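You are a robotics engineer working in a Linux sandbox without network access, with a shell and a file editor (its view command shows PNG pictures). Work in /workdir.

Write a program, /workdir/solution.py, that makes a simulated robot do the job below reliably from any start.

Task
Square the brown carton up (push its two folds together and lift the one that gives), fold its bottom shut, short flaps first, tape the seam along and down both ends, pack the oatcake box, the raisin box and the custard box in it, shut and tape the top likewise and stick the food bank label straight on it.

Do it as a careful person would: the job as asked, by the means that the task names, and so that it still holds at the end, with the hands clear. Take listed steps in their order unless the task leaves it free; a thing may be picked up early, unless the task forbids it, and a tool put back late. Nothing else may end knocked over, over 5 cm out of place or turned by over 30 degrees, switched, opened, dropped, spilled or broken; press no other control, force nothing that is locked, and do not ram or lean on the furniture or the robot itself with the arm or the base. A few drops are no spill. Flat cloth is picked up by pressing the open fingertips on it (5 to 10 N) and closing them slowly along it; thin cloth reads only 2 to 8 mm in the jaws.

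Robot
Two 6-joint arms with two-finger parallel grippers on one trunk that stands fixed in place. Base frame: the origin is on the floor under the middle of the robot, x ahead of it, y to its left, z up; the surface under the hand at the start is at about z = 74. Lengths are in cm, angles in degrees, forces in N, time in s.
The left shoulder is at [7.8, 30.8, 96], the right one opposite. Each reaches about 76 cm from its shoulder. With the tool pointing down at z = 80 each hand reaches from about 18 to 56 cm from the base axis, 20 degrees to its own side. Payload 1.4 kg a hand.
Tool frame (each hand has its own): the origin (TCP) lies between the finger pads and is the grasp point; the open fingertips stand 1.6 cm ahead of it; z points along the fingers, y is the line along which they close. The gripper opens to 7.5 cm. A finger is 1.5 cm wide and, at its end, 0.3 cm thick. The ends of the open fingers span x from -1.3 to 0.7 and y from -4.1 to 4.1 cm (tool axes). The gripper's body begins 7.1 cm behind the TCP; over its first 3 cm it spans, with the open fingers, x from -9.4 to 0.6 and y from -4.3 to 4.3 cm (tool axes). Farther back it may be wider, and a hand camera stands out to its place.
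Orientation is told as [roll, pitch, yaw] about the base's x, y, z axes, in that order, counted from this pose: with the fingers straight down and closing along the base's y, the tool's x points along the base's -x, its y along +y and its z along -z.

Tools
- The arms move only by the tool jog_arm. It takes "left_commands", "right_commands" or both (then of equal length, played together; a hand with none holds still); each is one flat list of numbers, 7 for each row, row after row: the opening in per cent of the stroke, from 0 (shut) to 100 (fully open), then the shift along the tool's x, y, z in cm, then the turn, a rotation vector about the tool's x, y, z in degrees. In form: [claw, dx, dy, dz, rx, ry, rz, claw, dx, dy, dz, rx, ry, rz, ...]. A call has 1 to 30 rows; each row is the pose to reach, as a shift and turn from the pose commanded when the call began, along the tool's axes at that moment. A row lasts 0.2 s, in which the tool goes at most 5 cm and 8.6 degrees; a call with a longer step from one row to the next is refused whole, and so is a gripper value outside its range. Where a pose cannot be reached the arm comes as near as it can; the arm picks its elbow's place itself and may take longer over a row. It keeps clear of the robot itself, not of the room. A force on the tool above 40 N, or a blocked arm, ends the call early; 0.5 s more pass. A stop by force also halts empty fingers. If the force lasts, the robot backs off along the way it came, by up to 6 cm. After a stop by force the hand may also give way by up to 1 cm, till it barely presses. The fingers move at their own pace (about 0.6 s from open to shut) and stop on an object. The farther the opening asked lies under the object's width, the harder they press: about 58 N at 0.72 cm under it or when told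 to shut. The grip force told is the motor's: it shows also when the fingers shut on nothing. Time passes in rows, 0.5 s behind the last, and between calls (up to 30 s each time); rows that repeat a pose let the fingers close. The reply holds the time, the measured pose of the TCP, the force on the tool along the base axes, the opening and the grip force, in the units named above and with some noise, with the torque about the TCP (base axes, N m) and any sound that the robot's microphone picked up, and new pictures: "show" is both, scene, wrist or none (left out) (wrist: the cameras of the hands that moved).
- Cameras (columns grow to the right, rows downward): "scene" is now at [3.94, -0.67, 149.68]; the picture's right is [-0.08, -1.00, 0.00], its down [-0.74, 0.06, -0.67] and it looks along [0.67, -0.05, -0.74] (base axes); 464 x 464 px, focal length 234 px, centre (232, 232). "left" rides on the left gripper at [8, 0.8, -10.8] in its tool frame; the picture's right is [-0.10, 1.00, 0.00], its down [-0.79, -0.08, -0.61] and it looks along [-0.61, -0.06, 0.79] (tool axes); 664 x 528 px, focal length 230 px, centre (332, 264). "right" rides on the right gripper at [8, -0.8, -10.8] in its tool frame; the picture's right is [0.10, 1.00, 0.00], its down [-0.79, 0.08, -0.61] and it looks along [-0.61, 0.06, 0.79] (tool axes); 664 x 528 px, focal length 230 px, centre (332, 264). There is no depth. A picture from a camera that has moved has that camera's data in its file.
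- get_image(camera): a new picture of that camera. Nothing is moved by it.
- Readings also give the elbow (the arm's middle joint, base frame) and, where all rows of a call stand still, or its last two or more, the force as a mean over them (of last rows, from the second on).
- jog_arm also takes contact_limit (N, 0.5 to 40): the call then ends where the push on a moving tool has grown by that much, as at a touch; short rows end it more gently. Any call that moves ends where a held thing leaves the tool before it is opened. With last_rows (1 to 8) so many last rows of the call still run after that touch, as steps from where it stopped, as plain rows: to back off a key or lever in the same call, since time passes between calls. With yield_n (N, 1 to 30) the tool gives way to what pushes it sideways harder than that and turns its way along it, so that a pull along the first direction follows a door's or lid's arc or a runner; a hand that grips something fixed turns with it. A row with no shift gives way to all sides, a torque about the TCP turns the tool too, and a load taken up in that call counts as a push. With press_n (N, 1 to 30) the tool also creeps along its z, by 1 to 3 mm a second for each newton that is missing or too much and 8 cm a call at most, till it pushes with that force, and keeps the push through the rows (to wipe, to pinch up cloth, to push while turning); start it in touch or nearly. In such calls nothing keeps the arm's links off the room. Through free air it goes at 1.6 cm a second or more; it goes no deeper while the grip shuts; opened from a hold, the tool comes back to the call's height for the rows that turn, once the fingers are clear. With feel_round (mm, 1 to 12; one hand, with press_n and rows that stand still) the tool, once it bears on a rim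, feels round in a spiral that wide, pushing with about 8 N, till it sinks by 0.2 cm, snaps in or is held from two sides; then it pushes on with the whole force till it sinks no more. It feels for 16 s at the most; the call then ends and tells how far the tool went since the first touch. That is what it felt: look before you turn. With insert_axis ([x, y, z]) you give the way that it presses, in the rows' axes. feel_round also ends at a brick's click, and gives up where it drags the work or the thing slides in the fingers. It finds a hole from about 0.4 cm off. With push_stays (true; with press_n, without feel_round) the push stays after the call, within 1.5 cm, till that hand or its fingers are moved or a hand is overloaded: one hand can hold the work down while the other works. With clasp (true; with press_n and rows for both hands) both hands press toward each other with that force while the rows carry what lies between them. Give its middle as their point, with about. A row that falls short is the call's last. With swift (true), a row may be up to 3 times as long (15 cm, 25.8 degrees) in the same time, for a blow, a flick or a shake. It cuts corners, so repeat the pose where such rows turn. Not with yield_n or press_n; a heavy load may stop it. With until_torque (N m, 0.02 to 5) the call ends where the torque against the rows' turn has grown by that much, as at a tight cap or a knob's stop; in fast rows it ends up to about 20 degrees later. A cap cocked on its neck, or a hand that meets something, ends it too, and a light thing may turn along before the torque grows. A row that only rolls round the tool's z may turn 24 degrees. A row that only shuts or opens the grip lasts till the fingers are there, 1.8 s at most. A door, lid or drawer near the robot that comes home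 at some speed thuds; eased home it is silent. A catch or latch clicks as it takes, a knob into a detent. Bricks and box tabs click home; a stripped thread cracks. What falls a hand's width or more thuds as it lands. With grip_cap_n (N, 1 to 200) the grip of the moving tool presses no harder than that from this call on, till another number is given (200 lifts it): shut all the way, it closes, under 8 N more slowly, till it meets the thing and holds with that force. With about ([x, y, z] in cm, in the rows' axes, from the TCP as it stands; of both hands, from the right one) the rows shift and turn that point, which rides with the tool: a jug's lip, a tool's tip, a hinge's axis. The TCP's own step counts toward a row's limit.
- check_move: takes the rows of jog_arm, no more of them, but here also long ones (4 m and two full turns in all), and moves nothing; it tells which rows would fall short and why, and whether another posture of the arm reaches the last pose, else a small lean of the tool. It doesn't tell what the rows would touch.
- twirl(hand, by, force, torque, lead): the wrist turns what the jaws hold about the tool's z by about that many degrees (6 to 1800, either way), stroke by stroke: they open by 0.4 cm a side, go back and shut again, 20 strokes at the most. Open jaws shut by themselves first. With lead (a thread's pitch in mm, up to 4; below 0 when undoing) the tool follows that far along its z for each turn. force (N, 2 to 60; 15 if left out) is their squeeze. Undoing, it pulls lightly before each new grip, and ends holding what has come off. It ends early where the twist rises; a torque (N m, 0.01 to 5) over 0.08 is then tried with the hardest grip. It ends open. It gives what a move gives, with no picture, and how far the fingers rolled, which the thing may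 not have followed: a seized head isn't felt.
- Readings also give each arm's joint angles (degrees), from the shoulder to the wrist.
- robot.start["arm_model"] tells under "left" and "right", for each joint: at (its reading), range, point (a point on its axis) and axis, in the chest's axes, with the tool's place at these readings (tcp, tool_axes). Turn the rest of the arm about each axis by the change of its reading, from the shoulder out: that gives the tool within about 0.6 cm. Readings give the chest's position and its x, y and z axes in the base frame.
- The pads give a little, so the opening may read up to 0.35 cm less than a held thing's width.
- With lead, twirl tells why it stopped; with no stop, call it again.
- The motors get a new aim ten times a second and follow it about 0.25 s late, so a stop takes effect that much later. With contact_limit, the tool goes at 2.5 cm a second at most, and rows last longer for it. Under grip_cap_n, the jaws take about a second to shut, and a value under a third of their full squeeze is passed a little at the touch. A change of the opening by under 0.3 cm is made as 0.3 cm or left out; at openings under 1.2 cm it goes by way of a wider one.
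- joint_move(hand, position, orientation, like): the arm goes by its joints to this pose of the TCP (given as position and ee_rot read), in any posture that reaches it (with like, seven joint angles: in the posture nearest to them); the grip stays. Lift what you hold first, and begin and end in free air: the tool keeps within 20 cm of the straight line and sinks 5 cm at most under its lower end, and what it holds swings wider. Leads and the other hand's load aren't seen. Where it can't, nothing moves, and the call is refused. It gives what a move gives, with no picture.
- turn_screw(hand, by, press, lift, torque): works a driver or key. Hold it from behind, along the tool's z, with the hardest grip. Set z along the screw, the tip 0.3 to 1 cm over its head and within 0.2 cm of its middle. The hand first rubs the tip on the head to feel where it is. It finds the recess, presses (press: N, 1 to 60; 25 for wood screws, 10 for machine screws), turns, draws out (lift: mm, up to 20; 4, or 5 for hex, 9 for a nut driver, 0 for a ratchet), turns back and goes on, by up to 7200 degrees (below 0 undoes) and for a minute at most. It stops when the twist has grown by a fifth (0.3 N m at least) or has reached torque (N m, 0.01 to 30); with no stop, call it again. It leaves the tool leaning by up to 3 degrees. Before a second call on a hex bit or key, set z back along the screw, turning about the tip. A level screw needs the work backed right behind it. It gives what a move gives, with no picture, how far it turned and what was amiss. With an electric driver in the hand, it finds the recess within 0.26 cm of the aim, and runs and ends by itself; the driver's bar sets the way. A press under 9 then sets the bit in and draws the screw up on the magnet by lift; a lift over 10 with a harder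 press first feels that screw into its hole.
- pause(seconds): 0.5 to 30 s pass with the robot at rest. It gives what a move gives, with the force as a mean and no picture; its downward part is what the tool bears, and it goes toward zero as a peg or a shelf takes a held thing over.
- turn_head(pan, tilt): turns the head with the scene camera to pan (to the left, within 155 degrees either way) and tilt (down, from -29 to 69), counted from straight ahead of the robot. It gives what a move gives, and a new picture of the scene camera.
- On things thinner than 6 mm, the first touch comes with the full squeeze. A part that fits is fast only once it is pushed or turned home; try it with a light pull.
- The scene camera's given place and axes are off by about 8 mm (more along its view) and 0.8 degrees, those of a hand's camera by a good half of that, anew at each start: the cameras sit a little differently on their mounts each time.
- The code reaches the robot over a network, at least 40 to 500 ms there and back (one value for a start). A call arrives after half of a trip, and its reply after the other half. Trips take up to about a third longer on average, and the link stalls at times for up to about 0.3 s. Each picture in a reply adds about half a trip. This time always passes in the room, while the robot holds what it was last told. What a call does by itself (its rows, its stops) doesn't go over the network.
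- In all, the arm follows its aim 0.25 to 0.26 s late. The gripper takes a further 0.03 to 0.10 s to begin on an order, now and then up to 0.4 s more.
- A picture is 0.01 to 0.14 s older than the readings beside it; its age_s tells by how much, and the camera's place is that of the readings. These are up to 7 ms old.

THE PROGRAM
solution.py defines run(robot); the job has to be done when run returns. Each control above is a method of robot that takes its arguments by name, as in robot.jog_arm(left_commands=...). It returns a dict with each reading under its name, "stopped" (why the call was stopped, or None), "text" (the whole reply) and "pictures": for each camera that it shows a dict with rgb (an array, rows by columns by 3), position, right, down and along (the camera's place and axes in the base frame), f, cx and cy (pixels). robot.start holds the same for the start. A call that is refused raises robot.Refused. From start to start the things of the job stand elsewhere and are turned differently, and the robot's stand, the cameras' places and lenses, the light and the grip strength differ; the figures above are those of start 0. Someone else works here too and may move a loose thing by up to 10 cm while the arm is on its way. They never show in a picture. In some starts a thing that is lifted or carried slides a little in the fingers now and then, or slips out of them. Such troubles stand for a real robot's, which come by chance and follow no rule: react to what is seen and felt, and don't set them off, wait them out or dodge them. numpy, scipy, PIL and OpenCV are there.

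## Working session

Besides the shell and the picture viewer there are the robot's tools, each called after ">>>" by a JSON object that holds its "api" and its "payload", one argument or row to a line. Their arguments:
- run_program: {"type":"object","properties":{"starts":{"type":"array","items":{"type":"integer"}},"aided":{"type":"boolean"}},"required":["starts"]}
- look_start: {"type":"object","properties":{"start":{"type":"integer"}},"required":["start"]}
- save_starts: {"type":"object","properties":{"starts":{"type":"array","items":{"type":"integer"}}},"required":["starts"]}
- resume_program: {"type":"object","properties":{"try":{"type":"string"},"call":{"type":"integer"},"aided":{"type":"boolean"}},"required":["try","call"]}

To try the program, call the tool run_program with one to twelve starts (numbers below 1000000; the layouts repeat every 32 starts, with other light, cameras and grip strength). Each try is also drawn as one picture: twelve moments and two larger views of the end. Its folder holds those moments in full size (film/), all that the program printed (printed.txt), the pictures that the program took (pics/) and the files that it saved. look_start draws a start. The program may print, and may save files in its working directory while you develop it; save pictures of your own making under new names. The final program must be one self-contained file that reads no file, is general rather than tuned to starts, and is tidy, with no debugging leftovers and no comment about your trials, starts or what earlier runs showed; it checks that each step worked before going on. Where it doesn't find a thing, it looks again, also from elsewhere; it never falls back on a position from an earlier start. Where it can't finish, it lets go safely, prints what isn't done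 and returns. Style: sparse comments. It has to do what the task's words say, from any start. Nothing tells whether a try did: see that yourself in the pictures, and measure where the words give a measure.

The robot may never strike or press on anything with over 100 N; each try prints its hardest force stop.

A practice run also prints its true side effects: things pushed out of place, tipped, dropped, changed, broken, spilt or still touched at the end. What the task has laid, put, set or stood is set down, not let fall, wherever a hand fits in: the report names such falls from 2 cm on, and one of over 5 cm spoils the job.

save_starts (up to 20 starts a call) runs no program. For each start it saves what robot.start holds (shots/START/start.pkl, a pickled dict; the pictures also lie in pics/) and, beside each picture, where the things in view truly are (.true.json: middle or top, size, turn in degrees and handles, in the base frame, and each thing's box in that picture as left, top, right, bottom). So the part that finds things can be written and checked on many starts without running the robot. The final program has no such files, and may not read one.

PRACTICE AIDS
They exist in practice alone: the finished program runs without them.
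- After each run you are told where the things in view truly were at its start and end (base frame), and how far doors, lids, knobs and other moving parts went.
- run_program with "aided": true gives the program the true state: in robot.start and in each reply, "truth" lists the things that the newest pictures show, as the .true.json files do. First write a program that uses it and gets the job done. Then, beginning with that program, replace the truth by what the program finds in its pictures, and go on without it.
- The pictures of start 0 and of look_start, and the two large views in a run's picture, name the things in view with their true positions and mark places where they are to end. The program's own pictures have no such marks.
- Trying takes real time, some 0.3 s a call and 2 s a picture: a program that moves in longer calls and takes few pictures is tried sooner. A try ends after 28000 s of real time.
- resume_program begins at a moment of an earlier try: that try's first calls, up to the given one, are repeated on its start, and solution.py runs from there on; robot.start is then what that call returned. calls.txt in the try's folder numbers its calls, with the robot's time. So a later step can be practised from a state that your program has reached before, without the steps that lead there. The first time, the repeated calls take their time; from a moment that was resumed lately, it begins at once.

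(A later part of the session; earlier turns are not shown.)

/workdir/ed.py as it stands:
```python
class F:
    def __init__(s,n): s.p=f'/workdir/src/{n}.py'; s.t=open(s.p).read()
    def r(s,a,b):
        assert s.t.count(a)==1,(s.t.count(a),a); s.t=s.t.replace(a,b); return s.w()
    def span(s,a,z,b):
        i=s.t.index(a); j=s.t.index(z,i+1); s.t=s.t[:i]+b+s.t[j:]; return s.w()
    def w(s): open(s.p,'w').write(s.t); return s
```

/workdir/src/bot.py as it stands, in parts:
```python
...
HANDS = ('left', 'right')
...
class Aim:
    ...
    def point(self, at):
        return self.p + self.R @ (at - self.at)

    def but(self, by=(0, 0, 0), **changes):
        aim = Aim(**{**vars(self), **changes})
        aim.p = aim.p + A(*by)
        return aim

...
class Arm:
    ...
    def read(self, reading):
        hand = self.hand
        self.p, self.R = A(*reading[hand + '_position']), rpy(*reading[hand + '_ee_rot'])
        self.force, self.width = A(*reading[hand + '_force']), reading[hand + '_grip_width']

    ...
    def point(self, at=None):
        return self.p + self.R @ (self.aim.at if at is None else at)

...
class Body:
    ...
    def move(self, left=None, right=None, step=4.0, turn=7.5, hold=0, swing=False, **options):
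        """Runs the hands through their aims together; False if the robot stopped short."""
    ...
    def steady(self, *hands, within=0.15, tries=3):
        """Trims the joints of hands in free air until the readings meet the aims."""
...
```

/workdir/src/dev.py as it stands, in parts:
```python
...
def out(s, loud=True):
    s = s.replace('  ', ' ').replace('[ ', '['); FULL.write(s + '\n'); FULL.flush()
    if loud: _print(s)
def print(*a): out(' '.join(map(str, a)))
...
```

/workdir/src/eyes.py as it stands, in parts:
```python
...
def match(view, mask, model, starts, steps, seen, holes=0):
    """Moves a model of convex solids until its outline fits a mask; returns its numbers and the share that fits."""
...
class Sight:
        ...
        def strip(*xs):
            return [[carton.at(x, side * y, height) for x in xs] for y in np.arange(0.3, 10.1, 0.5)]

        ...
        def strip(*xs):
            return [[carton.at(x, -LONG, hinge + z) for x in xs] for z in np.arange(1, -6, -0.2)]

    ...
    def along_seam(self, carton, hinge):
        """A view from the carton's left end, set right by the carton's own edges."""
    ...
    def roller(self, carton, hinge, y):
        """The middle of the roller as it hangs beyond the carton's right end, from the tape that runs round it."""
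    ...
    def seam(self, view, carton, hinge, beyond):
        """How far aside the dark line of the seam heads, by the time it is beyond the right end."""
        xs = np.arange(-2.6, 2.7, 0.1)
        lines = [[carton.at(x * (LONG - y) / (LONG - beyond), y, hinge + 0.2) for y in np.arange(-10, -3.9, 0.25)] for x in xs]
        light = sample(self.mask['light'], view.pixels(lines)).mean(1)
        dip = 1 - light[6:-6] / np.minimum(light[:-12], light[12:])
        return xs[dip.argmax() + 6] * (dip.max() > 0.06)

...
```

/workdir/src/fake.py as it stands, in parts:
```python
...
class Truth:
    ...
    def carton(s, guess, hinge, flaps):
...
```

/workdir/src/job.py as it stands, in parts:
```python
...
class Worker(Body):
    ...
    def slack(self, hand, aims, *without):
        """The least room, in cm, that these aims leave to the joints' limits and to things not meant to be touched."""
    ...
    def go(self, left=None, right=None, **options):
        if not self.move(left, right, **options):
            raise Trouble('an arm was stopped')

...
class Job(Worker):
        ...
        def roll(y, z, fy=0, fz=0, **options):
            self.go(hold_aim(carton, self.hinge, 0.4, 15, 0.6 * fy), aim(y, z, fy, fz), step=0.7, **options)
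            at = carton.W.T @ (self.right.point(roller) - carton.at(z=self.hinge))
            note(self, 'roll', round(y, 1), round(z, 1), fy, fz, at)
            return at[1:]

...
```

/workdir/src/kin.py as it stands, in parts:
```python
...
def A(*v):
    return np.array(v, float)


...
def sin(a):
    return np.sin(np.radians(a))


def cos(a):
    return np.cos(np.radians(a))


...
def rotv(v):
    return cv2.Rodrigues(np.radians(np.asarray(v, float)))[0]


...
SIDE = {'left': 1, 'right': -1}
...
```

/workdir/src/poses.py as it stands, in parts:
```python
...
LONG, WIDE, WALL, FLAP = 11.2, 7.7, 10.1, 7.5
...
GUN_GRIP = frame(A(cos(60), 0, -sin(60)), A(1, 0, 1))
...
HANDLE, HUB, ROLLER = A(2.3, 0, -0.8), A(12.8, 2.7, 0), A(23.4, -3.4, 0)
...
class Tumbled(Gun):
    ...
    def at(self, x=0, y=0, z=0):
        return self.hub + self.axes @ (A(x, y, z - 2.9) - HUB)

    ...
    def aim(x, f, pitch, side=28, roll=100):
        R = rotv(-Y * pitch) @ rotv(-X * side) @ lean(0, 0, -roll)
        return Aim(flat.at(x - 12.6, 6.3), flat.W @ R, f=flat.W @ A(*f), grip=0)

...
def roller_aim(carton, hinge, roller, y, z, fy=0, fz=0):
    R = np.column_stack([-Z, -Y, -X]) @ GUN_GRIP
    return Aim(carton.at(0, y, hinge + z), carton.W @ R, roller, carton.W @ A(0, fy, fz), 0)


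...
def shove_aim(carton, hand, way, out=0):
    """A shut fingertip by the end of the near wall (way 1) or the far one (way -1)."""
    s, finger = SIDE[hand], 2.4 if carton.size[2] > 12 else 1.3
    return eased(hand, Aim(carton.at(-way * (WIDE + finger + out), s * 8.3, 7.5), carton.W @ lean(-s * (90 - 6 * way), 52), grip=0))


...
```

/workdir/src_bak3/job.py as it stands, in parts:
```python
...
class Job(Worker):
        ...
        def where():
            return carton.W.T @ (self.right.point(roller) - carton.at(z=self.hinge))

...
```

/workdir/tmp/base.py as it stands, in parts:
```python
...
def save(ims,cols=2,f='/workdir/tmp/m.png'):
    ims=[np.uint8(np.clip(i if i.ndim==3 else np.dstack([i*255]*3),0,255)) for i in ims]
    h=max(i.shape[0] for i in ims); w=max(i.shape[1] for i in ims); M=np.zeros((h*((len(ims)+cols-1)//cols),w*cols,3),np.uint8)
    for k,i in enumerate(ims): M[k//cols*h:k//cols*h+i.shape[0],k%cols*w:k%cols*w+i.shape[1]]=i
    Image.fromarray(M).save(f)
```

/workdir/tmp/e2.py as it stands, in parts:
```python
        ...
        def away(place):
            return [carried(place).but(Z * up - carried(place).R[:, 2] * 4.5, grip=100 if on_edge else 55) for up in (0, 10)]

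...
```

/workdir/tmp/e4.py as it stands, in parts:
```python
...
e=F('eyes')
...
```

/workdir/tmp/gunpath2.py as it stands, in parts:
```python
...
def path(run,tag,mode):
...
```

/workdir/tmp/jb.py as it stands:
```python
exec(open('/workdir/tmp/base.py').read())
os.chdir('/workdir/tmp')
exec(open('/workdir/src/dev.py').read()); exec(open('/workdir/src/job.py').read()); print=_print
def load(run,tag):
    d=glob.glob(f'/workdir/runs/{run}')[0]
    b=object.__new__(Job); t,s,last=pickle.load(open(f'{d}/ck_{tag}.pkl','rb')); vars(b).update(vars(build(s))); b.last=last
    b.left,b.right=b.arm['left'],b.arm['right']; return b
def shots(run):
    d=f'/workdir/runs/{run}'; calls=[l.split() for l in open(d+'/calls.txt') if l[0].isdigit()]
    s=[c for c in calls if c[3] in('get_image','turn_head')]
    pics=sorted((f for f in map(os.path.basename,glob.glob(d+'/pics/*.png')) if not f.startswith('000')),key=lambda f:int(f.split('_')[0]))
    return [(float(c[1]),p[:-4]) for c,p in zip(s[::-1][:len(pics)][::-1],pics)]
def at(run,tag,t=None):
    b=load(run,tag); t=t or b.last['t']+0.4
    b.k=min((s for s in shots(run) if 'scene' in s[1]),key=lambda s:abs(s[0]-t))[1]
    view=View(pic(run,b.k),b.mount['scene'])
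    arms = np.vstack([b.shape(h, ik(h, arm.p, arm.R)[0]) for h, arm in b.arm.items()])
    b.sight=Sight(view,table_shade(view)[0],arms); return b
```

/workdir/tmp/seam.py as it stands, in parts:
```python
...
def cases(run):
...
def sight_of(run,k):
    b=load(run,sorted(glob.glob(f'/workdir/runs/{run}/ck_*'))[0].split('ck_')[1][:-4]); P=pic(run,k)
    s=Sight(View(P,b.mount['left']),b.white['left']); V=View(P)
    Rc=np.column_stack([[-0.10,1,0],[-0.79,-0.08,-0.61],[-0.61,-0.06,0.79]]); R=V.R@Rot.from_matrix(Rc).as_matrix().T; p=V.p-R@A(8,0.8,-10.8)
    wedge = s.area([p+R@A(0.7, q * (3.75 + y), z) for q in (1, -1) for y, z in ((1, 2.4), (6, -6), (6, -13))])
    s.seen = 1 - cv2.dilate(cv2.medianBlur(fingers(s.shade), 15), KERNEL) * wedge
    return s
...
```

View /workdir/tmp/m.png

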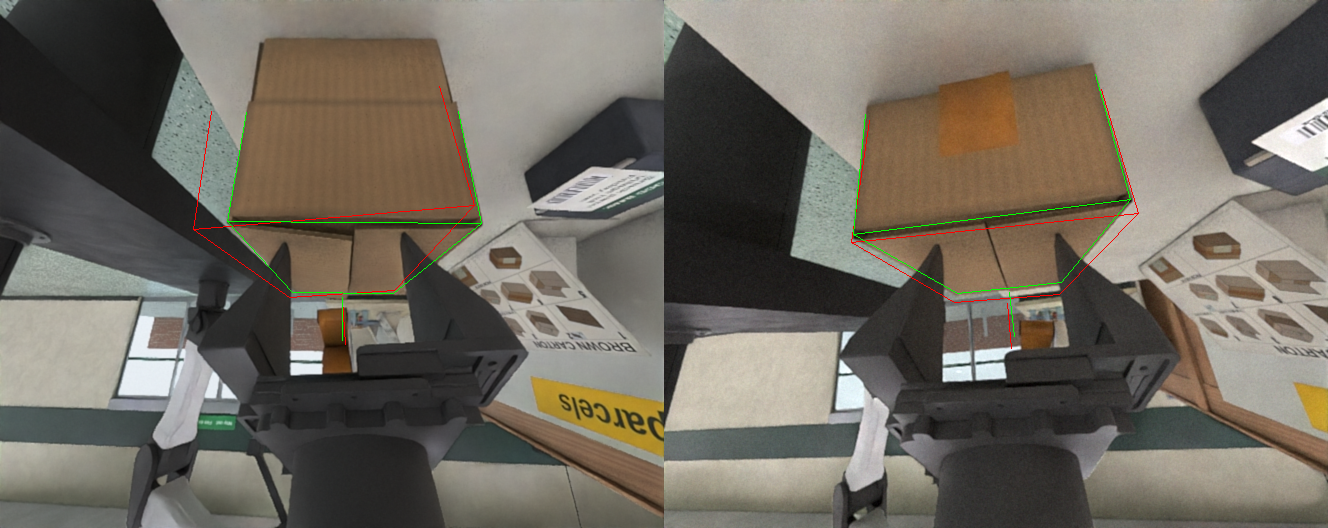

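```bash
cd /workdir; cat > tmp/seam3.py <<'E'
import sys; argv=sys.argv; __name__='x'
exec(open('/workdir/tmp/seam.py').read())
R=[]
for run in sorted(os.path.basename(p) for r in argv[1:] for p in glob.glob(f'/workdir/runs/{r}_start*')):
    for i,(k,car,hinge,tr,c,walls) in enumerate(cases(run)):
        if len(c)<2: continue
        s=sight_of(run,k); off=-LONG-5; seen=s.roller(car,hinge,off)
        if seen is None: continue
        sm=s.seam(s.along_seam(car,hinge),car,hinge,off+0.7); x=(car.W.T@(seen-car.foot))[0]
        d=tr[:2]-c; tx=d[0]*cos(car.yaw)+d[1]*sin(car.yaw)-0.134*car.yaw
        print(run,i,k,f'yaw {car.yaw:5.1f} true {tx:5.1f} seen {x:5.1f} noseam {x+sm:5.1f} seam {sm:5.1f}'); R.append((tx,x,x+sm))
R=np.array(R); np.set_printoptions(precision=2)
for j in (1,2): p=np.polyfit(R[:,j],R[:,0],1); print(p,np.std(R[:,0]-np.polyval(p,R[:,j])),np.std(R[:,0]-R[:,j]))
E
python3 tmp/seam3.py 142
```

```text
142_start12 0 233_left yaw  -3.7 true  -0.5 seen  -1.4 noseam  -0.5 seam   0.9
142_start12 1 293_left yaw  -2.7 true  -0.5 seen  -1.3 noseam  -0.3 seam   1.0
142_start12 2 352_left yaw  -3.4 true   0.9 seen   0.4 noseam   0.9 seam   0.5
142_start12 3 437_left yaw   3.0 true  -0.3 seen  -1.3 noseam  -0.2 seam   1.1
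142_start12 4 528_left yaw   4.6 true   0.1 seen   0.1 noseam   0.1 seam   0.0
142_start12 5 753_left yaw  -3.4 true  -0.5 seen  -0.7 noseam  -1.2 seam  -0.5
142_start12 6 842_left yaw   7.1 true  -0.5 seen  -0.8 noseam  -1.4 seam  -0.6
142_start16 0 238_left yaw   1.9 true  -1.2 seen  -1.7 noseam  -0.8 seam   0.9
142_start16 1 328_left yaw   1.4 true  -1.3 seen  -1.7 noseam  -0.9 seam   0.8
142_start16 2 607_left yaw   1.9 true  -1.7 seen  -2.1 noseam  -3.0 seam  -0.9
142_start16 3 711_left yaw   1.5 true  -1.4 seen  -1.9 noseam  -2.9 seam  -1.0
142_start18 0 228_left yaw  -6.0 true   1.8 seen   1.5 noseam   2.2 seam   0.7
142_start18 1 349_left yaw  -0.8 true   0.6 seen   0.3 noseam   1.0 seam   0.7
142_start19 0 217_left yaw  -3.0 true   0.2 seen  -0.2 noseam   0.1 seam   0.3
142_start19 1 297_left yaw  -1.5 true   0.2 seen   0.2 noseam   0.3 seam   0.1
142_start19 2 519_left yaw   0.7 true  -0.3 seen  -0.4 noseam  -0.5 seam  -0.1
142_start19 3 616_left yaw   0.0 true   0.0 seen  -0.2 noseam  -0.5 seam  -0.3
142_start23 0 279_left yaw  -1.9 true  -1.7 seen  -2.6 noseam  -1.7 seam   0.9
142_start23 1 333_left yaw  -0.4 true  -1.5 seen  -2.7 noseam  -2.1 seam   0.6
142_start23 2 386_left yaw  -0.4 true  -1.4 seen  -2.4 noseam  -1.7 seam   0.7
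142_start23 3 450_left yaw  -1.5 true  -0.5 seen  -1.4 noseam  -0.3 seam   1.1
142_start24 0 244_left yaw  -4.9 true  -1.5 seen  -1.9 noseam  -1.4 seam   0.5
142_start24 1 344_left yaw   0.4 true  -2.0 seen  -2.6 noseam  -2.0 seam   0.6
142_start24 2 400_left yaw   0.0 true  -1.8 seen  -2.7 noseam  -2.3 seam   0.4
142_start24 3 454_left yaw   0.0 true  -1.7 seen  -2.0 noseam  -2.0 seam   0.0
142_start24 4 683_left yaw  -1.5 true  -1.4 seen  -1.8 noseam  -2.9 seam  -1.1
142_start24 5 768_left yaw  -0.4 true  -1.5 seen  -1.6 noseam  -2.1 seam  -0.5
142_start27 0 217_left yaw  -6.8 true   0.7 seen   0.6 noseam   0.9 seam   0.3
142_start27 1 293_left yaw  -0.8 true   0.8 seen   0.2 noseam   0.6 seam   0.4
142_start27 2 516_left yaw  -0.8 true   0.9 seen   1.2 noseam   0.6 seam  -0.6
142_start27 3 602_left yaw   1.1 true   0.6 seen   0.7 noseam  -0.0 seam  -0.7
142_start28 0 219_left yaw  -0.4 true   1.4 seen   1.6 noseam   2.1 seam   0.5
142_start28 1 302_left yaw  -0.4 true   1.2 seen   0.7 noseam   1.6 seam   0.9
142_start28 2 565_left yaw  -1.5 true   3.2 seen   3.6 noseam   3.0 seam  -0.6
142_start28 3 649_left yaw   5.3 true   1.5 seen   1.9 noseam   1.5 seam  -0.4
142_start3 0 294_left yaw   1.9 true   1.3 seen   0.7 noseam   0.9 seam   0.2
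142_start3 1 378_left yaw   2.6 true   1.9 seen   1.2 noseam   1.5 seam   0.3
142_start3 2 1481_left yaw  -4.5 true   1.1 seen   0.8 noseam   0.7 seam  -0.1
142_start3 3 1565_left yaw   3.8 true   1.0 seen   0.6 noseam   0.3 seam  -0.3
142_start5 0 248_left yaw  -2.9 true   2.8 seen   3.1 noseam   3.0 seam  -0.1
142_start5 1 331_left yaw  -1.9 true   3.6 seen   3.4 noseam   3.3 seam  -0.1
142_start5 2 625_left yaw  -4.9 true   3.7 seen   3.6 noseam   3.4 seam  -0.2
142_start5 3 673_left yaw  -4.9 true   3.0 seen   3.0 noseam   3.0 seam   0.0
142_start5 4 754_left yaw   6.4 true   3.4 seen   3.3 noseam   3.0 seam  -0.3
142_start6 0 218_left yaw  -1.9 true  -1.5 seen  -1.7 noseam  -1.8 seam  -0.1
142_start6 1 319_left yaw   0.0 true  -1.5 seen  -2.1 noseam  -1.7 seam   0.4
142_start6 2 554_left yaw   0.0 true  -1.5 seen  -1.3 noseam  -2.6 seam  -1.3
142_start6 3 636_left yaw   2.2 true  -1.5 seen  -1.5 noseam  -2.0 seam  -0.5
[0.88 0.33] 0.3043157237845819 0.3778007373708414
[0.87 0.25] 0.4180448484276557 0.47846496049042014
```

```bash
cd /workdir; ls runs | grep -E '^1[0-4]' | cut -d_ -f1 | uniq -c | awk '$1>3'; cat > tmp/seam4.py <<'E'
import sys; argv=sys.argv; __name__='x'
exec(open('/workdir/tmp/seam.py').read())
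num=r'-?\d+\.?\d*'
def vec(s): return np.array([float(x) for x in re.findall(num,s)])
def rolls(run):
    cur=None; out={}; yaw=0
    for l in open(f'/workdir/runs/{run}/full.txt'):
        m=re.match(r'\[carton t\d+\] \[(.*?)\] (\S+)',l)
        if m: yaw=float(m[2])
        m=re.match(r'\[roller t(\d+)\] \[(.*?)\] true \[(.*?)\].* Re\[(.*?)\]',l)
        if m: cur=out[tuple(vec(m[3]))]=dict(off=vec(m[2]),re=vec(m[4]),r=[],yaw=yaw)
        m=re.match(r'\[roll t\d+\] (\S+) (\S+) (\S+) (\S+) \[(.*?)\] true \[(.*?)\] (\d+) walls (\[.*?\]\]|\[\]) \[(.*?)\]',l)
        if m and cur:
            y,z,fy,fz=map(float,m.groups()[:4]); at=vec(m[5]); tr=vec(m[6]); c=vec(m[9])
            d=tr[:2]-c; cur['r'].append((fy,fz,at[0],d[0]*cos(cur['yaw'])+d[1]*sin(cur['yaw'])-0.134*cur['yaw']))
    return out
R=[]
for run in sorted(os.path.basename(p) for r in argv[1:] for p in glob.glob(f'/workdir/runs/{r}_start*')):
    if not os.path.exists(f'/workdir/runs/{run}/pics'): continue
    RR=rolls(run)
    for i,(k,car,hinge,tr,c,walls) in enumerate(cases(run)):
        if len(c)<2 or tuple(tr) not in RR: continue
        cur=RR[tuple(tr)]; r=np.array(cur['r'])
        try: sel=[np.where(r[:,0]==6.5)[0][-1],np.where(r[:,0]==0.9)[0][0]-1,len(r)-1]
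        except IndexError: continue
        s=sight_of(run,k); off=-LONG-5; seen=s.roller(car,hinge,off)
        if seen is None: continue
        sm=s.seam(s.along_seam(car,hinge),car,hinge,off+0.7); x=(car.W.T@(seen-car.foot))[0]
        d=tr[:2]-c; tx=d[0]*cos(car.yaw)+d[1]*sin(car.yaw)-0.134*car.yaw
        rd=cur['re'][0]; used=cur['off'][0]
        R.append((x-rd,x+sm-rd,tx-rd,*(r[sel,3]-r[sel,2]+used),hinge>15,int(run.split('start')[1]),cur['off'][2]))
R=np.array(R); np.save('/workdir/tmp/seam4.npy',R); print(len(R))
E
python3 tmp/seam4.py 142 127 126 125 12[0-4] 11?; cat > tmp/s5.py <<'E'
import numpy as np
np.set_printoptions(precision=2,suppress=True,linewidth=200)
R=np.load('/workdir/tmp/seam4.npy'); print(sorted(set(R[:,7].astype(int))))
for j,n in ((2,'look'),(3,'wall'),(4,'top0'),(5,'top1')):
    for name,X in (('both',np.c_[R[:,0],R[:,1],np.ones(len(R))]),('mean',np.c_[R[:,:2].mean(1),np.ones(len(R))]),('+z',np.c_[R[:,:2].mean(1),R[:,8],np.ones(len(R))])):
        p=np.linalg.lstsq(X,R[:,j],rcond=None)[0]; e=R[:,j]-X@p; print(n,name,p,'std',e.std().round(2),'max',np.abs(e).max().round(2),' now',(R[:,j]-R[:,0]).std().round(2),np.abs(R[:,j]-R[:,0]).max().round(2))
E
python3 tmp/s5.py
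```

```text
     12 101
     12 104
     12 108
     12 119
     12 127
     12 142Traceback (most recent call last):
  File "/workdir/tmp/seam4.py", line 21, in <module>
    for i,(k,car,hinge,tr,c,walls) in enumerate(cases(run)):
                                      ~~~~~~~~~^^^^^^^^^^^^
  File "<string>", line 12, in cases
ValueError: min() iterable argument is empty
Traceback (most recent call last):
  File "/workdir/tmp/s5.py", line 3, in <module>
    R=np.load('/workdir/tmp/seam4.npy'); print(sorted(set(R[:,7].astype(int))))
FileNotFoundError: [Errno 2] No such file or directory: '/workdir/tmp/seam4.npy'
```

```bash
cd /workdir; df -h . | tail -1; for r in 108 119 127 142; do echo $r $(ls runs/${r}_start*/pics/*left.png 2>/dev/null | wc -l); done; sed -i "s#if not os.path.exists(f'/workdir/runs/{run}/pics'): continue#if len(glob.glob(f'/workdir/runs/{run}/pics/*left.png'))<2: continue#" tmp/seam4.py; python3 tmp/seam4.py 142 127 119 108;  python3 tmp/s5.py
```

```text
/dev/vda        252G  5.2G   76G   7% /
108 73
119 113
127 150
142 157
48
[np.int64(3), np.int64(5), np.int64(6), np.int64(12), np.int64(16), np.int64(18), np.int64(19), np.int64(23), np.int64(24), np.int64(27), np.int64(28)]
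look both [0.57 0.33 0.31] std 0.23 max 0.51  now 0.38 1.22
look mean [0.9  0.29] std 0.24 max 0.56  now 0.38 1.22
look +z [0.89 0.01 0.3 ] std 0.24 max 0.57  now 0.38 1.22
wall both [0.6  0.3  0.39] std 0.27 max 0.56  now 0.38 1.36
wall mean [0.91 0.38] std 0.28 max 0.69  now 0.38 1.36
wall +z [0.89 0.05 0.39] std 0.28 max 0.66  now 0.38 1.36
top0 both [0.41 0.3  0.48] std 0.3 max 0.76  now 0.67 1.61
top0 mean [0.7  0.47] std 0.31 max 0.75  now 0.67 1.61
top0 +z [ 0.78 -0.16  0.42] std 0.29 max 0.75  now 0.67 1.61
top1 both [0.21 0.33 0.57] std 0.41 max 0.91  now 0.99 2.26
top1 mean [0.54 0.58] std 0.41 max 0.9  now 0.99 2.26
top1 +z [ 0.74 -0.4   0.44] std 0.32 max 0.7  now 0.99 2.26
```

```bash
cd /workdir; sed -n 1,165p src/bot.py; sed -n 226,242p src/bot.py
```

```text
# ---------------------------------------------------------------- motion

HANDS = ('left', 'right')
TCP, TIP = A(0, 0, 0), A(-0.1, 0, 1.6)
CLEAR = 3.0


class Trouble(Exception):
    pass


class Aim:
    """Where the tool point `at` is to be, the tool's axes, the force it exerts and the grip."""

    def __init__(self, p, R, at=TIP, f=(0, 0, 0), grip=None):
        self.p, self.R, self.at, self.f, self.grip = A(*p), R, A(*at), A(*f), grip

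    def point(self, at):
        return self.p + self.R @ (at - self.at)

    def but(self, by=(0, 0, 0), **changes):
        aim = Aim(**{**vars(self), **changes})
        aim.p = aim.p + A(*by)
        return aim

    def joints(self, hand):
        return ik(hand, self.point(TCP), self.R)


REST = {hand: Aim((17, 47 * s, 101), lean(55 * s, 8), TCP) for hand, s in SIDE.items()}


class Arm:
    def __init__(self, hand, reading):
        self.hand, self.load, self.held, self.loose, self.way_out = hand, None, None, False, []
        self.grip = 100 if reading[hand + '_grip_width'] > 7 else 0
        self.read(reading)
        self.settle()

    def read(self, reading):
        hand = self.hand
        self.p, self.R = A(*reading[hand + '_position']), rpy(*reading[hand + '_ee_rot'])
        self.force, self.width = A(*reading[hand + '_force']), reading[hand + '_grip_width']

    def settle(self):
        self.sent = self.p, self.R
        self.aim = Aim(self.p, self.R, TCP, grip=self.grip)
        self.q, self.play, self.trim = self.aim.joints(self.hand)[0], np.zeros(6), np.zeros(6)

    def point(self, at=None):
        return self.p + self.R @ (self.aim.at if at is None else at)

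    def command(self, aim):
        """The pose to ask for, so that the soft joints come to rest at the aim."""
        q = aim.joints(self.hand)[0]
        self.play = np.clip(self.play + (q - self.q) / 0.12, -1, 1)
        self.trim = self.trim * np.exp(-norm(q - self.q) / 40)
        self.q, self.aim, self.grip = q, aim, aim.grip
        ask = q + self.play * FRICTION + self.trim + give(self.hand, q, aim.p, aim.f)
        if self.load:
            ask += give(self.hand, q, aim.point(self.load[1]), self.load[0] * Z)
        return fk(self.hand, np.clip(ask, LIMITS[:, 0] + 0.7, LIMITS[:, 1] - 0.7))


def between(hand, a, b, t, swing):
    f = a.f + (b.f - a.f) * t
    if swing:
        qa, qb = a.joints(hand)[0], b.joints(hand)[0]
        p, R = fk(hand, qa + (qb - qa) * t)
        return Aim(p + R @ b.at, R, b.at, f, b.grip)
    start = a.point(b.at)
    return Aim(start + (b.p - start) * t, a.R @ rotv(logr(a.R.T @ b.R) * t), b.at, f, b.grip)


def span(a, b, step, turn):
    return max(norm(b[0] - a[0]) / step, norm(logr(a[1].T @ b[1])) / turn)


class Body:
    def __init__(self, robot):
        self.robot, self.last = robot, robot.start
        self.arm = {hand: Arm(hand, robot.start) for hand in HANDS}
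        self.left, self.right = self.arm['left'], self.arm['right']

    def blocks(self):
        return [Block((60, 0, 64), 0, (90, 200, 10))]

    def take(self, reply):
        self.last = reply
        for arm in self.arm.values():
            arm.read(reply)
        return reply

    def move(self, left=None, right=None, step=4.0, turn=7.5, hold=0, swing=False, **options):
        """Runs the hands through their aims together; False if the robot stopped short."""
        ways = {h: list(w) if isinstance(w, (list, tuple)) else [w]
                for h, w in zip(HANDS, (left, right)) if w is not None}
        rows = {h: [] for h in ways}
        for k in range(max(map(len, ways.values()))):
            legs, count = {}, 1
            for h, way in ways.items():
                a, b = self.arm[h].aim, way[min(k, len(way) - 1)]
                b = b.but(grip=a.grip) if b.grip is None else b
                poses = [between(h, a, b, t, swing) for t in np.linspace(0, 1, 5 if swing else 2)]
                poses = [(m.point(TCP), m.R) for m in poses]
                length = sum(span(p, q, step, turn) for p, q in zip(poses, poses[1:]))
                legs[h], count = (a, b), max(count, int(np.ceil(max(length, norm(b.f - a.f) / 2.5))))
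            for i in range(1, count + 1):
                for h, (a, b) in legs.items():
                    rows[h].append((*self.arm[h].command(between(h, a, b, i / count, swing)), b.grip))
        return self.play({h: r + r[-1:] * hold for h, r in rows.items()}, **options)

    def play(self, rows, **options):
        queue, at = [], {h: self.arm[h].sent for h in rows}
        for row in zip(*rows.values()):
            row = dict(zip(rows, row))
            count = int(max(span(at[h], row[h], 4.9, 8.4) for h in row)) + 1
            for t in np.arange(1, count + 1) / count:
                queue.append({h: (at[h][0] + (p - at[h][0]) * t, at[h][1] @ rotv(logr(at[h][1].T @ R) * t), grip)
                              for h, (p, R, grip) in row.items()})
            at = row
        for i in range(0, len(queue), 30):
            part, commands = queue[i:i + 30], {}
            for h in rows:
                p, R = self.arm[h].sent
                commands[h + '_commands'] = [float(v) for row in part for v in
                                             (row[h][2], *(R.T @ (row[h][0] - p)), *logr(R.T @ row[h][1]))]
                self.arm[h].sent = part[-1][h][:2]
            try:
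                reply = self.take(self.robot.jog_arm(**commands, **options))
            except self.robot.Refused:
                reply = {'stopped': 'refused', 'text': ''}
            lost = re.search(r'row (\d+) \((\w+) hand\): the held thing left', reply['text'])
            if lost and self.arm[lost[2]].loose:
                return self.play_on(queue[i + int(lost[1]) - 1:], **options)
            short = re.findall(r'short by ([\d.]+) cm and ([\d.]+) degrees', reply['text'])
            if reply['stopped'] or any(float(cm) > 1 or float(degrees) > 5 for cm, degrees in short):
                for h in HANDS if reply['stopped'] else rows:
                    self.arm[h].settle()
                return False
        return True

    def play_on(self, queue, **options):
        """The jaws can't tell whether they hold paper or loose card, so such a stop means nothing."""
        rows = {h: [row.get(h, (*arm.sent, arm.grip)) for row in queue] for h, arm in self.arm.items()}
        for arm in self.arm.values():
            arm.sent = arm.p, arm.R
        return self.play(rows, **options)

    def steady(self, *hands, within=0.15, tries=3):
        """Trims the joints of hands in free air until the readings meet the aims."""
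        for _ in range(tries):
            rows = {}
            for h in hands:
                arm = self.arm[h]
                if norm(arm.point(arm.aim.at) - arm.aim.p) > within:
                    error = arm.q - ik(h, arm.p, arm.R)[0]
                    off = np.abs(error) > 0.1
                    arm.trim = arm.trim + np.where(off & (arm.play * error > 0), np.clip(error, -3, 3), 0)
                    arm.play = np.where(off, np.sign(error), arm.play)
                    rows[h] = [(*arm.command(arm.aim), arm.grip)]
            if not rows or not self.play(rows):
                break

    def rest(self, *hands):
        away = [h for h in hands or HANDS if norm(self.arm[h].q - REST[h].joints(h)[0]) > 1]
        if away:
            self.travel(**{h: REST[h] for h in away})
        for h in away:
            self.align(self.arm[h])

    def align(self, arm):
        """Gives the robot a whole pose again if the rows, which are relative, have drifted off it."""
        if span(arm.sent, (arm.p, arm.R), 1.2, 2.5) > 1:
            note(self, 'align', arm.hand, arm.sent[0] - arm.p, logr(arm.sent[1].T @ arm.R))
            try:
                self.take(self.robot.joint_move(hand=arm.hand, position=arm.sent[0].tolist(), orientation=to_rpy(arm.sent[1]).tolist(),
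                                                like=np.insert(arm.q, 2, 0).tolist()))
            except self.robot.Refused:
                arm.settle()
            note(self, 'align', arm.hand, arm.sent[0] - arm.p, logr(arm.sent[1].T @ arm.R))
```

```bash
cd /workdir; awk '$2>532 && $2<548' runs/142_start23/calls.txt | cut -c1-330; sed -n 166,225p src/bot.py; grep -n "LIMITS =\|FRICTION =" src/kin.py; sed -n 49,55p src/poses.py
```

```text
272 534.4 s jog_arm
273 536.7 s jog_arm
274 537.5 s jog_arm
275 539.6 s jog_arm
276 541.6 s jog_arm
277 544.5 s jog_arm
    def shape(self, hand, q):
        arm = self.arm[hand]
        s = balls(hand, q, arm.grip * 0.075)
        if arm.held is None:
            return s
        p, R = fk(hand, q)
        return np.vstack([s, np.column_stack([p + arm.held[:, :3] @ R.T, arm.held[:, 3]])])

    def leeway(self, q, hands):
        s = {h: self.shape(h, q[h]) for h in HANDS}
        moving = np.vstack([s[h] for h in hands])
        return min(apart(*s.values()) - 1, off_plate(moving) + 1, *(b.gap(moving) for b in self.blocks()))

    def routes(self, start, goal):
        def raised(q, by, hands):
            return {h: q[h] + A(0, -by, 0, 0, 0, 0) * (h in hands) for h in HANDS}

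        both = [h for h in HANDS if goal[h] is not start[h]]
        rest = {h: REST[h].joints(h)[0] if h in both else start[h] for h in HANDS}
        stops = [[]] + [[{**start, h: goal[h]}] for h in both if len(both) == 2] + [[rest], [rest, {**goal, 'left': rest['left']}]]
        for middle in stops:
            for up, down in ((0, 0), (0, 10), (10, 0), (10, 10), (10, 22), (22, 10), (22, 22), (35, 35)):
                way = [start, *middle, goal]
                path = [start]
                for a, b in zip(way, way[1:]):
                    hands = [h for h in HANDS if a[h] is not b[h]]
                    path += [raised(a, up, hands)] * (up > 0) + [raised(b, down, hands)] * (down > 0) + [b]
                yield path

    def travel(self, left=None, right=None, **options):
        """Swings the hands to their aims on a way that keeps clear of everything known."""
        aims = {h: aim for h, aim in zip(HANDS, (left, right)) if aim is not None}
        if any(aim.joints(h)[1] < -6 for h, aim in aims.items()):
            raise Trouble('a place is out of reach')
        for h, aim in aims.items():
            self.arm[h].grip = max(self.arm[h].grip, aim.grip or 0)
        start = {h: self.arm[h].q for h in HANDS}
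        goal = {**start, **{h: aim.joints(h)[0] for h, aim in aims.items()}}
        ends = [(q, min(self.leeway(q, aims), CLEAR) - 0.4) for q in (start, goal)]
        best = -np.inf, None
        for path in self.routes(start, goal):
            worst = 0
            for a, b in zip(path, path[1:]):
                count = int(max(np.abs(a[h] - b[h]).max() for h in aims) / 4) + 2
                for t in np.arange(1, count + 1) / count:
                    q = {h: a[h] + (b[h] - a[h]) * t for h in HANDS}
                    need = min(CLEAR, *(gap + 0.04 * max(norm(q[h] - end[h]) for h in aims) for end, gap in ends))
                    worst = min(worst, self.leeway(q, aims) - need)
                    if worst < best[0]:
                        break
            if worst > best[0]:
                best = worst, path
            if worst == 0:
                break
        if best[0] < -2:
            raise Trouble('no free way for the arms')
        ways = {h: [Aim(*fk(h, q[h]), TCP, grip=aim.grip) for q in best[1][1:-1]] + [aim] for h, aim in aims.items()}
        if not self.move(**ways, swing=True, **options):
            raise Trouble('an arm was stopped on its way')

72:LIMITS = np.array([[-148, 173], [-88, 118], [28, 175], [-88, 88], [2, 178], [-118, 118]], float)
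74:FRICTION = A(0.33, 0.52, 0.55, 0.6, 0.52, 0.35)
def eased(hand, aim):
    """The aim with the tool leant outward just as far as the arm needs."""
    axis = unit(np.cross(aim.p - A(6, 30 * SIDE[hand], 0), Z))
    leant = (aim.but(R=rotv(axis * tilt) @ aim.R) for tilt in range(0, 46, 3))
    return next((a for a in leant if a.joints(hand)[1] > 3), aim)
```

```bash
cd /workdir; python3 - <<'E'
from ed import F
p=F('poses')
p.r('''    """A shut fingertip as a pivot on an end wall, with the carton tipped over its far edge by an angle."""
    s, k = SIDE[hand], np.interp(angle, [0, 40], [0, 1])''','''    """A shut fingertip on an end wall, turning along as the carton tips over its far edge by an angle."""
    s, k, pitch = SIDE[hand], np.interp(angle, [0, 40], [0, 1]), np.interp(angle, [0, 60, 70, 90], [-42, 16, 16, 6])''')
p.r("W @ rotv(-Y * 12) @ rotv(-X * 42 * s)","W @ rotv(Y * pitch) @ rotv(-X * 42 * s)")
j=F('job')
j.r('''        def aim(*more):
            return roller_aim(carton, self.hinge, roller, *more)
''','''        def aim(y, *more):
            aside = np.interp(y, (1 - LONG, 2.5 - LONG, 3), A(0.1, 0.3, 0.46) * askew - (0.4, 0.45, 0.6))  # pressed on, the gun straightens
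            return roller_aim(carton, self.hinge, roller, y, *more).but(carton.W @ X * aside)
''')
j.r("roller, low, off = GUN_GRIP.T @ (ROLLER - HANDLE), max","roller, askew, low, off = GUN_GRIP.T @ (ROLLER - HANDLE), 0, max")
j.r("        roller = self.right.R.T @ (seen - self.right.p)\n","        roller, askew = self.right.R.T @ (seen - self.right.p), (seen - self.right.point(roller)) @ carton.W @ X\n")
j.r('''        roll(wall + 2.8, top - 0.3, 0, -2)
''','''        roll(wall + 2.8, top + 0.5)
        self.steady('right', within=0.3)
        roll(wall + 2.8, top - 0.3, 0, -2)
''')
j.r('''        self.go(right=aim.but(Z * 0.2), step=1)
        self.go(right=aim.but(Z * 0.2, grip=away[0].grip), hold=3)''','''        self.move(right=aim.but(Z * 0.2), step=1)
        self.move(right=aim.but(Z * 0.2, grip=away[0].grip), hold=3)''')
j.r('''            if abs(turn) > 8 or abs(off[1]) > 3:
''','''            cramped = off[0] > 3 and min(self.slack(h, [shove_aim(carton, h, -1, 3)], 'carton') for h in HANDS) < 0
            if abs(turn) > 8 or abs(off[1]) > 3 or cramped:
''')
e=F('eyes')
e.r("xs[i + 21] - self.seam(view, carton, hinge, y + 0.7), y","xs[i + 21] - self.seam(view, carton, hinge, y + 0.7) / 2, y")
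E
grep -vE "survey|align" runs/142_start31/full.txt | cut -c1-170 | tail -62; sed -n 88,113p src/poses.py
```

```text
[carton t4] [50. -32.1] 11.30 h1.3 a11 fit0.99 
== begin 3.8
[carton t4] [50.2 -32. ] 11.60 h1.3 a12 fit0.99 
[unmoved t10] rai[58.4, 13.8, 75.8] y69 t0 [1. -0.3] -2.00 Le[-0.1 -0.5 0.5] lw=2
[box t17] rai[58.5, 13.8, 75.8] y70 t1 5.85 Le[-0.1 -0.  0.2] lw=2
[carton t28] [50.1 -32.1] 11.30 h1.3 a11 fit0.99 
[unmoved t34] oat[45.3, -1.9, 76.0] y-84 t0 [0. -1.9] 2.00 Le[-0.5 -0.5 0.2] lw=2
[box t42] oat[45.2, -1.9, 76.0] y-83 t0 5.58 Le[-0.1 0.1 -0.5] lw=2
[carton t55] [50.1 -32. ] 11.60 h1.3 a12 fit0.99 
[unmoved t62] cus[56.3, -2.8, 76.1] y168 t0 [-0.4 -1.6] 3.00 Le[0. -0.1 0.3] lw=2
[box t70] cus[56.3, -3.1, 76.1] y166 t1 5.53 Le[0.1 -0.1 -0.2] lw=2
[carton t84] [50.1 -32. ] 11.60 h1.3 a12 fit0.99 
== clear 84.5
[carton t84] [50.2 -32. ] 11.60 h1.3 a12 fit0.99 
== room 84.5
[carton t84] [50.2 -32.1] 11.60 h1.3 a12 fit0.99 
[lay t84] [50. -26. 74.] 0 2.13 -26.95 
[unmoved t92] carton [0. 0.] 0.00 0.99 Le[-0.1 -0.3 0.5] Re[0.2 0.1 0.3] lw=2
[carton t105] [49.2 -27.3] -1.50 h1.3 a-2 fit0.98 
[lay t105] [49. -26. 74.] 0 1.88 1.96 
[unmoved t111] carton [0. -0.1] 0.40 0.98 Le[-0.3 0.1 0.1] Re[0.1 -0.2 0.1] lw=2
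[pin t120] 0.43 -0.07 Le[-0.9 0.4 -0.8] Re[0. -0.1 0.7] lw=2
[pin t126] 0.99 0.85 Le[-0.6 -0.2 0.1] Re[0. -0.1 0.7] lw=2
[pin t133] 0.59 0.02 Le[-0.9 0.2 -0.8] Re[0. -0.1 0.7] lw=2
[pin t139] 1.09 0.85 Le[-0.5 -0.  0.1] Re[0. -0.1 0.7] lw=2
[pin t146] 0.58 -0.15 Le[-1.  0.4 -0.9] Re[0. -0.1 0.7] lw=2
square_up: found no hold on the lower layer
[carton t159] [52. -28.5] -7.50 h1.3 a-8 fit0.99 
[lay t159] [50. -26. 74.] 0 2.14 -4.00 
[unmoved t166] carton [0. 0.] 0.00 0.99 Le[0.1 -0.  0.3] Re[0. 0.1 0.1] lw=2
[carton t178] [49.6 -25.6] 2.30 h1.3 a2 fit0.99 
[lay t178] [50. -26. 74.] 0 2.13 2.20 
[unmoved t184] carton [0.2 -0.1] 0.00 0.98 Le[0.1 -0.1 0.2] Re[0.2 -0.  0.1] lw=2
[pin t193] 0.50 0.88 Le[-0.5 0. -0.5] Re[0.1 -0.1 0.7] lw=2
[pin t199] 0.92 0.80 Le[-0.5 0.3 -0.6] Re[0.1 -0.1 0.7] lw=2
[pin t205] 0.90 0.79 Le[-0.6 0.2 -0.6] Re[0.1 -0.1 0.7] lw=2
[pin t212] 0.76 0.82 Le[-0.6 0.2 -0.6] Re[0.1 -0.1 0.7] lw=2
[pin t218] 0.88 0.83 Le[-0.6 0.2 -0.6] Re[0.1 -0.1 0.7] lw=2
square_up: found no hold on the lower layer
[carton t232] [50.7 -26.6] 2.60 h1.3 a3 fit0.99 
[lay t232] [50. -26. 74.] 0 2.06 1.75 
[unmoved t238] carton [0.1 -0.1] -0.40 0.98 Le[-0.1 -0.1 0.1] Re[-0.  0.  0.2] lw=2
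[pin t247] 0.59 0.88 Le[-0.6 0.1 -0.6] Re[0. -0.1 0.8] lw=2
[pin t254] 0.88 0.81 Le[-0.5 0.2 -0.6] Re[0. -0.1 0.8] lw=2
[pin t260] 0.90 0.86 Le[-0.5 0.1 -0.6] Re[0. -0.1 0.8] lw=2
[pin t266] 0.77 0.86 Le[-0.5 0.1 -0.6] Re[0.1 -0.1 0.8] lw=2
[pin t273] 0.87 0.89 Le[-0.6 0.1 -0.6] Re[0.1 -0.1 0.8] lw=2
square_up: found no hold on the lower layer
[carton t286] [51.6 -27.4] 3.40 h1.3 a3 fit0.99 
[lay t286] [50. -26. 74.] 0 2.04 0.93 
[unmoved t293] carton [0.1 -0.1] 0.00 0.98 Le[0.1 -0.5 0.6] Re[-0.1 0.1 0.2] lw=2
[pin t302] 0.59 0.86 Le[-0.5 -0.1 -0.6] Re[0.1 -0.  0.8] lw=2
[pin t308] 0.92 0.90 Le[-0.6 0.1 -0.5] Re[0.1 -0.  0.8] lw=2
[pin t315] 0.72 0.85 Le[-0.6 0.1 -0.6] Re[0.1 -0.  0.8] lw=2
[pin t321] 0.86 0.85 Le[-0.5 0.1 -0.6] Re[0.1 -0.  0.8] lw=2
[pin t327] 0.98 0.82 Le[-0.6 0.2 -0.6] Re[0.1 -0.  0.8] lw=2
square_up: found no hold on the lower layer
TROUBLE square found no hold on the lower layer 334.6
END square 334.6
def drag_aim(flat, hand, z, f=(0, 0, 0)):
    R = lean(-40, 25) if hand == 'left' else lean(15, 15)
    aim = eased(hand, Aim(flat.at(-2, 14 * SIDE[hand], z), R, f=(0, 0, -6), grip=0))
    return off_body(hand, [aim.but(R=rotv(Y * tilt) @ aim.R) for tilt in range(0, 21, 2)], 2.5).but(f=f)


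def pin_aims(flat):
    """The left fingertip on the lower layer's near edge: as it feels its way, and as it holds, leant clear of the rising walls."""
    def aim(x, f, pitch, side=28, roll=100):
        R = rotv(-Y * pitch) @ rotv(-X * side) @ lean(0, 0, -roll)
        return Aim(flat.at(x - 12.6, 6.3), flat.W @ R, f=flat.W @ A(*f), grip=0)

    holds = [aim(1, (3, 0, -19), *way) for way in ((31,), (29,), (28, 30, 95), (28, 32, 90))]
    return off_body('left', [aim(-1.6, (0, 0, -11), pitch) for pitch in range(26, 8, -2)], 0.9), off_body('left', holds, 0.8)


def raise_aim(flat, floor, angle, out=0, f=0):
    """The right hand's lower finger under the fold that gives, with its wall raised to an angle."""
    up, r = np.interp(angle, [0, 20, 60, 90], [0, 0.8, 1.6, 0]), np.interp(angle, [60, 90], [15, 13.4])
    inward = A(0, sin(angle), cos(angle))
    p = A(np.interp(angle, [45, 100], [-9, 1.5]), -3.75 - r * cos(angle), floor + r * sin(angle))
    p -= inward * (0.35 + out) if angle > 60 else Y * out
    forward = np.interp(flat.at(-10, -18.7)[0], [28, 38], [-8, 22])
    R = rotv(X * np.interp(angle, [0, 30, 80, 140], [48, 45, 25, 20])) @ lean(0, np.interp(angle, [30, 100], [forward, 2]))
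    return Aim(flat.at(*p), flat.W @ R, TIP - A(0, 3.8, up), flat.W @ (Y if angle < 90 else inward) * f, 100)
```

```bash
cd /workdir; python3 - <<'E'
import glob,re
rows=[]
for r in ('108','119','127','142'):
  for f in glob.glob(f'runs/{r}_start*/full.txt'):
    c=None; cur=None
    for l in open(f):
        m=re.match(r'\[carton t\d+\] \[\s*(\S+)\s+(\S+?)\s*\] (\S+) h(\S+)',l)
        if m: c=tuple(map(float,m.groups())); cur=None
        m=re.match(r'\[pin t\d+\] (\S+) (\S+) Le\[(.*?)\](.*)',l)
        if m:
            if cur is None: cur=[]; rows.append((c,f.split('/')[1],cur))
            cur.append(f"{m[1]}>{m[2]}"+(f" [{m[3]}] {m[4].split(']')[-1].strip()}" if not cur else ''))
for c,f,cur in sorted(rows,key=lambda r:r[0][1]): print(c,f,' | '.join(cur))
E
```

```text
(51.7, -30.0, 0.7, 1.3) 108_start1 1.17>1.05 [-0.1 -0.3 0.3] lw=2 | 1.18>1.03 | 1.09>1.04 | 1.12>1.09 | -0.03>0.06
(51.6, -30.0, 0.7, 1.3) 119_start1 1.07>0.86 [-0.3 -0.  0.1] lw=2 | 0.58>0.21
(51.6, -27.4, 3.4, 1.3) 142_start31 0.59>0.86 [-0.5 -0.1 -0.6] lw=2 | 0.92>0.90 | 0.72>0.85 | 0.86>0.85 | 0.98>0.82
(49.2, -27.3, -1.5, 1.3) 142_start31 0.43>-0.07 [-0.9 0.4 -0.8] lw=2 | 0.99>0.85 | 0.59>0.02 | 1.09>0.85 | 0.58>-0.15
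(50.7, -26.6, 2.6, 1.3) 142_start31 0.59>0.88 [-0.6 0.1 -0.6] lw=2 | 0.88>0.81 | 0.90>0.86 | 0.77>0.86 | 0.87>0.89
(49.1, -26.4, 1.5, 1.3) 108_start31 0.94>0.94 [-0.5 -0.2 -0. ] lw=2 | 0.88>0.99 | 0.85>1.05 | -0.17>0.03 | 0.21>0.31
(51.2, -26.0, 1.1, 1.3) 119_start26 0.51>0.26 [-0.5 0.1 -0.4] lw=2
(50.8, -25.9, 1.9, 1.3) 108_start1 1.16>0.96 [-0.2 -0.4 0.3] lw=2 | 0.42>0.36
(50.8, -25.6, 2.3, 1.3) 108_start26 1.15>0.94 [-0.3 -0.1 0.3] lw=2 | 0.17>0.03 | 0.67>0.26
(49.6, -25.6, 2.3, 1.3) 142_start31 0.50>0.88 [-0.5 0. -0.5] lw=2 | 0.92>0.80 | 0.90>0.79 | 0.76>0.82 | 0.88>0.83
(45.5, -22.3, -0.8, 1.3) 127_start11 0.55>0.25 [-0.4 0.2 -0.3] lw=2
(49.3, -22.1, 7.1, 1.3) 119_start9 0.78>0.22 [-0.4 0.2 -0.4] lw=2
(47.6, -21.4, -5.6, 1.3) 127_start4 0.63>0.29 [-0.5 -0.1 -0.2] lw=2
(43.3, -20.8, -5.6, 1.3) 142_start23 0.54>0.24 [-0.6 0.2 -0.3] lw=2
(45.0, -20.2, 0.4, 1.3) 127_start4 0.50>0.03 [-0.7 0.3 -0.7] lw=2 | 0.97>0.85 | 0.53>0.03 | 0.98>0.77 | 0.91>0.70
(44.9, -18.2, 6.4, 1.3) 142_start24 0.40>0.29 [-0.3 0.4 -0.3] lw=2
(49.2, -18.1, -0.4, 1.3) 119_start30 0.41>0.30 [-0.2 0.3 -0.3] lw=2
(49.1, -18.0, 0.7, 1.3) 108_start30 0.77>0.15 [-0.5 0.1 -0.4] lw=2
(43.3, -17.2, 3.7, 1.3) 142_start12 0.54>0.31 [-0.4 0.2 -0.2] lw=2
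(43.6, -16.8, 5.2, 1.3) 119_start12 0.61>0.28 [-0.5 0.3 -0.3] lw=2
(43.3, -16.3, 5.6, 1.3) 142_start28 0.56>0.30 [-0.4 0.2 -0.3] lw=2
(49.1, -16.0, 0.7, 1.3) 127_start16 0.45>0.30 [-0.5 0.1 -0.3] lw=2
(49.2, -15.9, 0.7, 1.3) 142_start16 0.46>0.29 [-0.4 0. -0.3] lw=2
(44.1, -15.7, 4.5, 1.3) 127_start14 0.63>0.20 [-0.2 0.6 -0.3] lw=2
(43.0, -15.3, 2.6, 1.3) 142_start19 0.47>0.30 [-0.3 0.3 -0.2] lw=2
(47.1, -15.1, 0.8, 1.3) 142_start3 0.59>0.18 [-0.4 0.4 -0.4] lw=2
(46.9, -15.0, 0.7, 1.3) 127_start3 0.62>-0.04 [-0.6 0.5 -0.6] lw=2 | 0.57>0.20
(44.4, -14.7, 9.4, 1.3) 119_start22 0.53>0.24 [-0.3 0.3 -0.3] lw=2
(55.6, -14.7, -2.3, 15.8) 119_start1 0.58>0.27 [-0.5 0. -0.3] lw=15
(47.8, -14.5, -1.1, 1.3) 127_start7 0.53>0.29 [-0.4 0.1 -0.2] lw=2
(41.8, -14.3, 0.0, 1.3) 119_start2 0.48>0.29 [-0.4 0.1 -0.2] lw=2
(44.0, -14.3, 11.2, 1.3) 127_start18 0.51>0.27 [-0.2 0.3 -0.2] lw=2
(43.8, -14.3, 9.7, 1.3) 142_start18 0.42>0.24 [-0.2 0.4 -0.3] lw=2
(48.6, -14.2, -1.9, 1.3) 127_start15 0.58>0.30 [-0.3 0.2 -0.3] lw=2
(44.3, -14.1, -1.5, 1.3) 127_start10 0.49>0.29 [-0.4 0.2 -0.2] lw=2
(45.3, -13.9, 9.4, 1.3) 108_start5 0.48>0.26 [-0.3 0. -0.2] lw=2
(48.2, -13.9, -2.6, 1.3) 108_start21 0.74>0.23 [-0.5 0.1 -0.3] lw=2
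(46.8, -13.9, 14.6, 1.3) 142_start5 0.52>0.30 [-0.3 -0. -0.2] lw=2
(40.2, -13.1, -0.4, 1.3) 108_start2 0.88>0.23 [-0.2 -0.4 -0.3] lw=2
(45.3, -13.1, -5.3, 15.8) 142_start23 0.54>0.22 [-0.4 0.1 -0.3] bbf=15 lw=66 rbf=-4
(43.7, -11.5, -0.4, 1.3) 142_start27 0.43>0.34 [-0.3 0.1 -0.2] lw=2
(39.7, -10.8, 4.5, 1.3) 108_start17 0.71>0.24 [-0.1 -0.3 -0.3] lw=2
(54.5, -10.2, 4.1, 15.8) 108_start26 0.51>-0.04 [-0.7 0.1 -0.6] lw=24 | 1.05>0.21
(47.1, -10.0, 0.4, 1.3) 127_start6 0.54>0.27 [-0.5 0.1 -0.3] lw=2
(41.2, -9.9, 1.1, 1.3) 108_start2 0.82>0.25 [-0.1 -0.5 -0.2] lw=2
(47.0, -9.9, 1.1, 1.3) 142_start6 0.57>0.24 [-0.5 -0.1 -0.2] lw=2
(43.9, -9.5, -1.1, 1.3) 127_start29 0.46>0.29 [-0.4 0.1 -0.2] lw=2
(44.0, -9.4, -0.8, 1.3) 119_start29 0.41>0.20 [-0.4 0.1 -0.3] lw=2
(43.1, -9.3, 1.5, 1.3) 108_start29 0.64>0.23 [-0.4 -0.1 -0.2] lw=2
(43.7, -8.0, 6.4, 1.3) 119_start20 0.50>0.33 [-0.5 0.1 -0.2] lw=2
(41.4, -6.9, -3.0, 1.3) 108_start8 0.64>0.23 [-0.3 0. -0.2] lw=2
(41.1, -6.0, 0.7, 1.3) 108_start25 0.65>0.26 [-0.1 -0.4 -0.3] lw=2
(41.9, -4.1, 0.7, 1.3) 119_start25 0.55>0.24 [-0.4 -0.1 -0.1] lw=2
(41.0, -3.9, -5.2, 1.3) 119_start17 0.51>0.20 [-0.4 0.2 -0.1] lw=2
(42.2, -3.8, 0.8, 1.3) 108_start25 0.64>0.14 [-0.4 -0.1 -0.4] lw=2
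(45.7, -1.5, 6.0, 15.8) 127_start14 0.41>0.29 [-0.3 0.2 -0.3] btf=-2 fbf=2 lw=21
(50.1, 2.5, -0.7, 15.8) 142_start3 0.54>0.33 [-0.3 0.3 -0.2] lw=19
(50.8, 3.5, 0.0, 15.8) 127_start3 0.53>0.30 [-0.3 0.3 -0.2] lw=19
```

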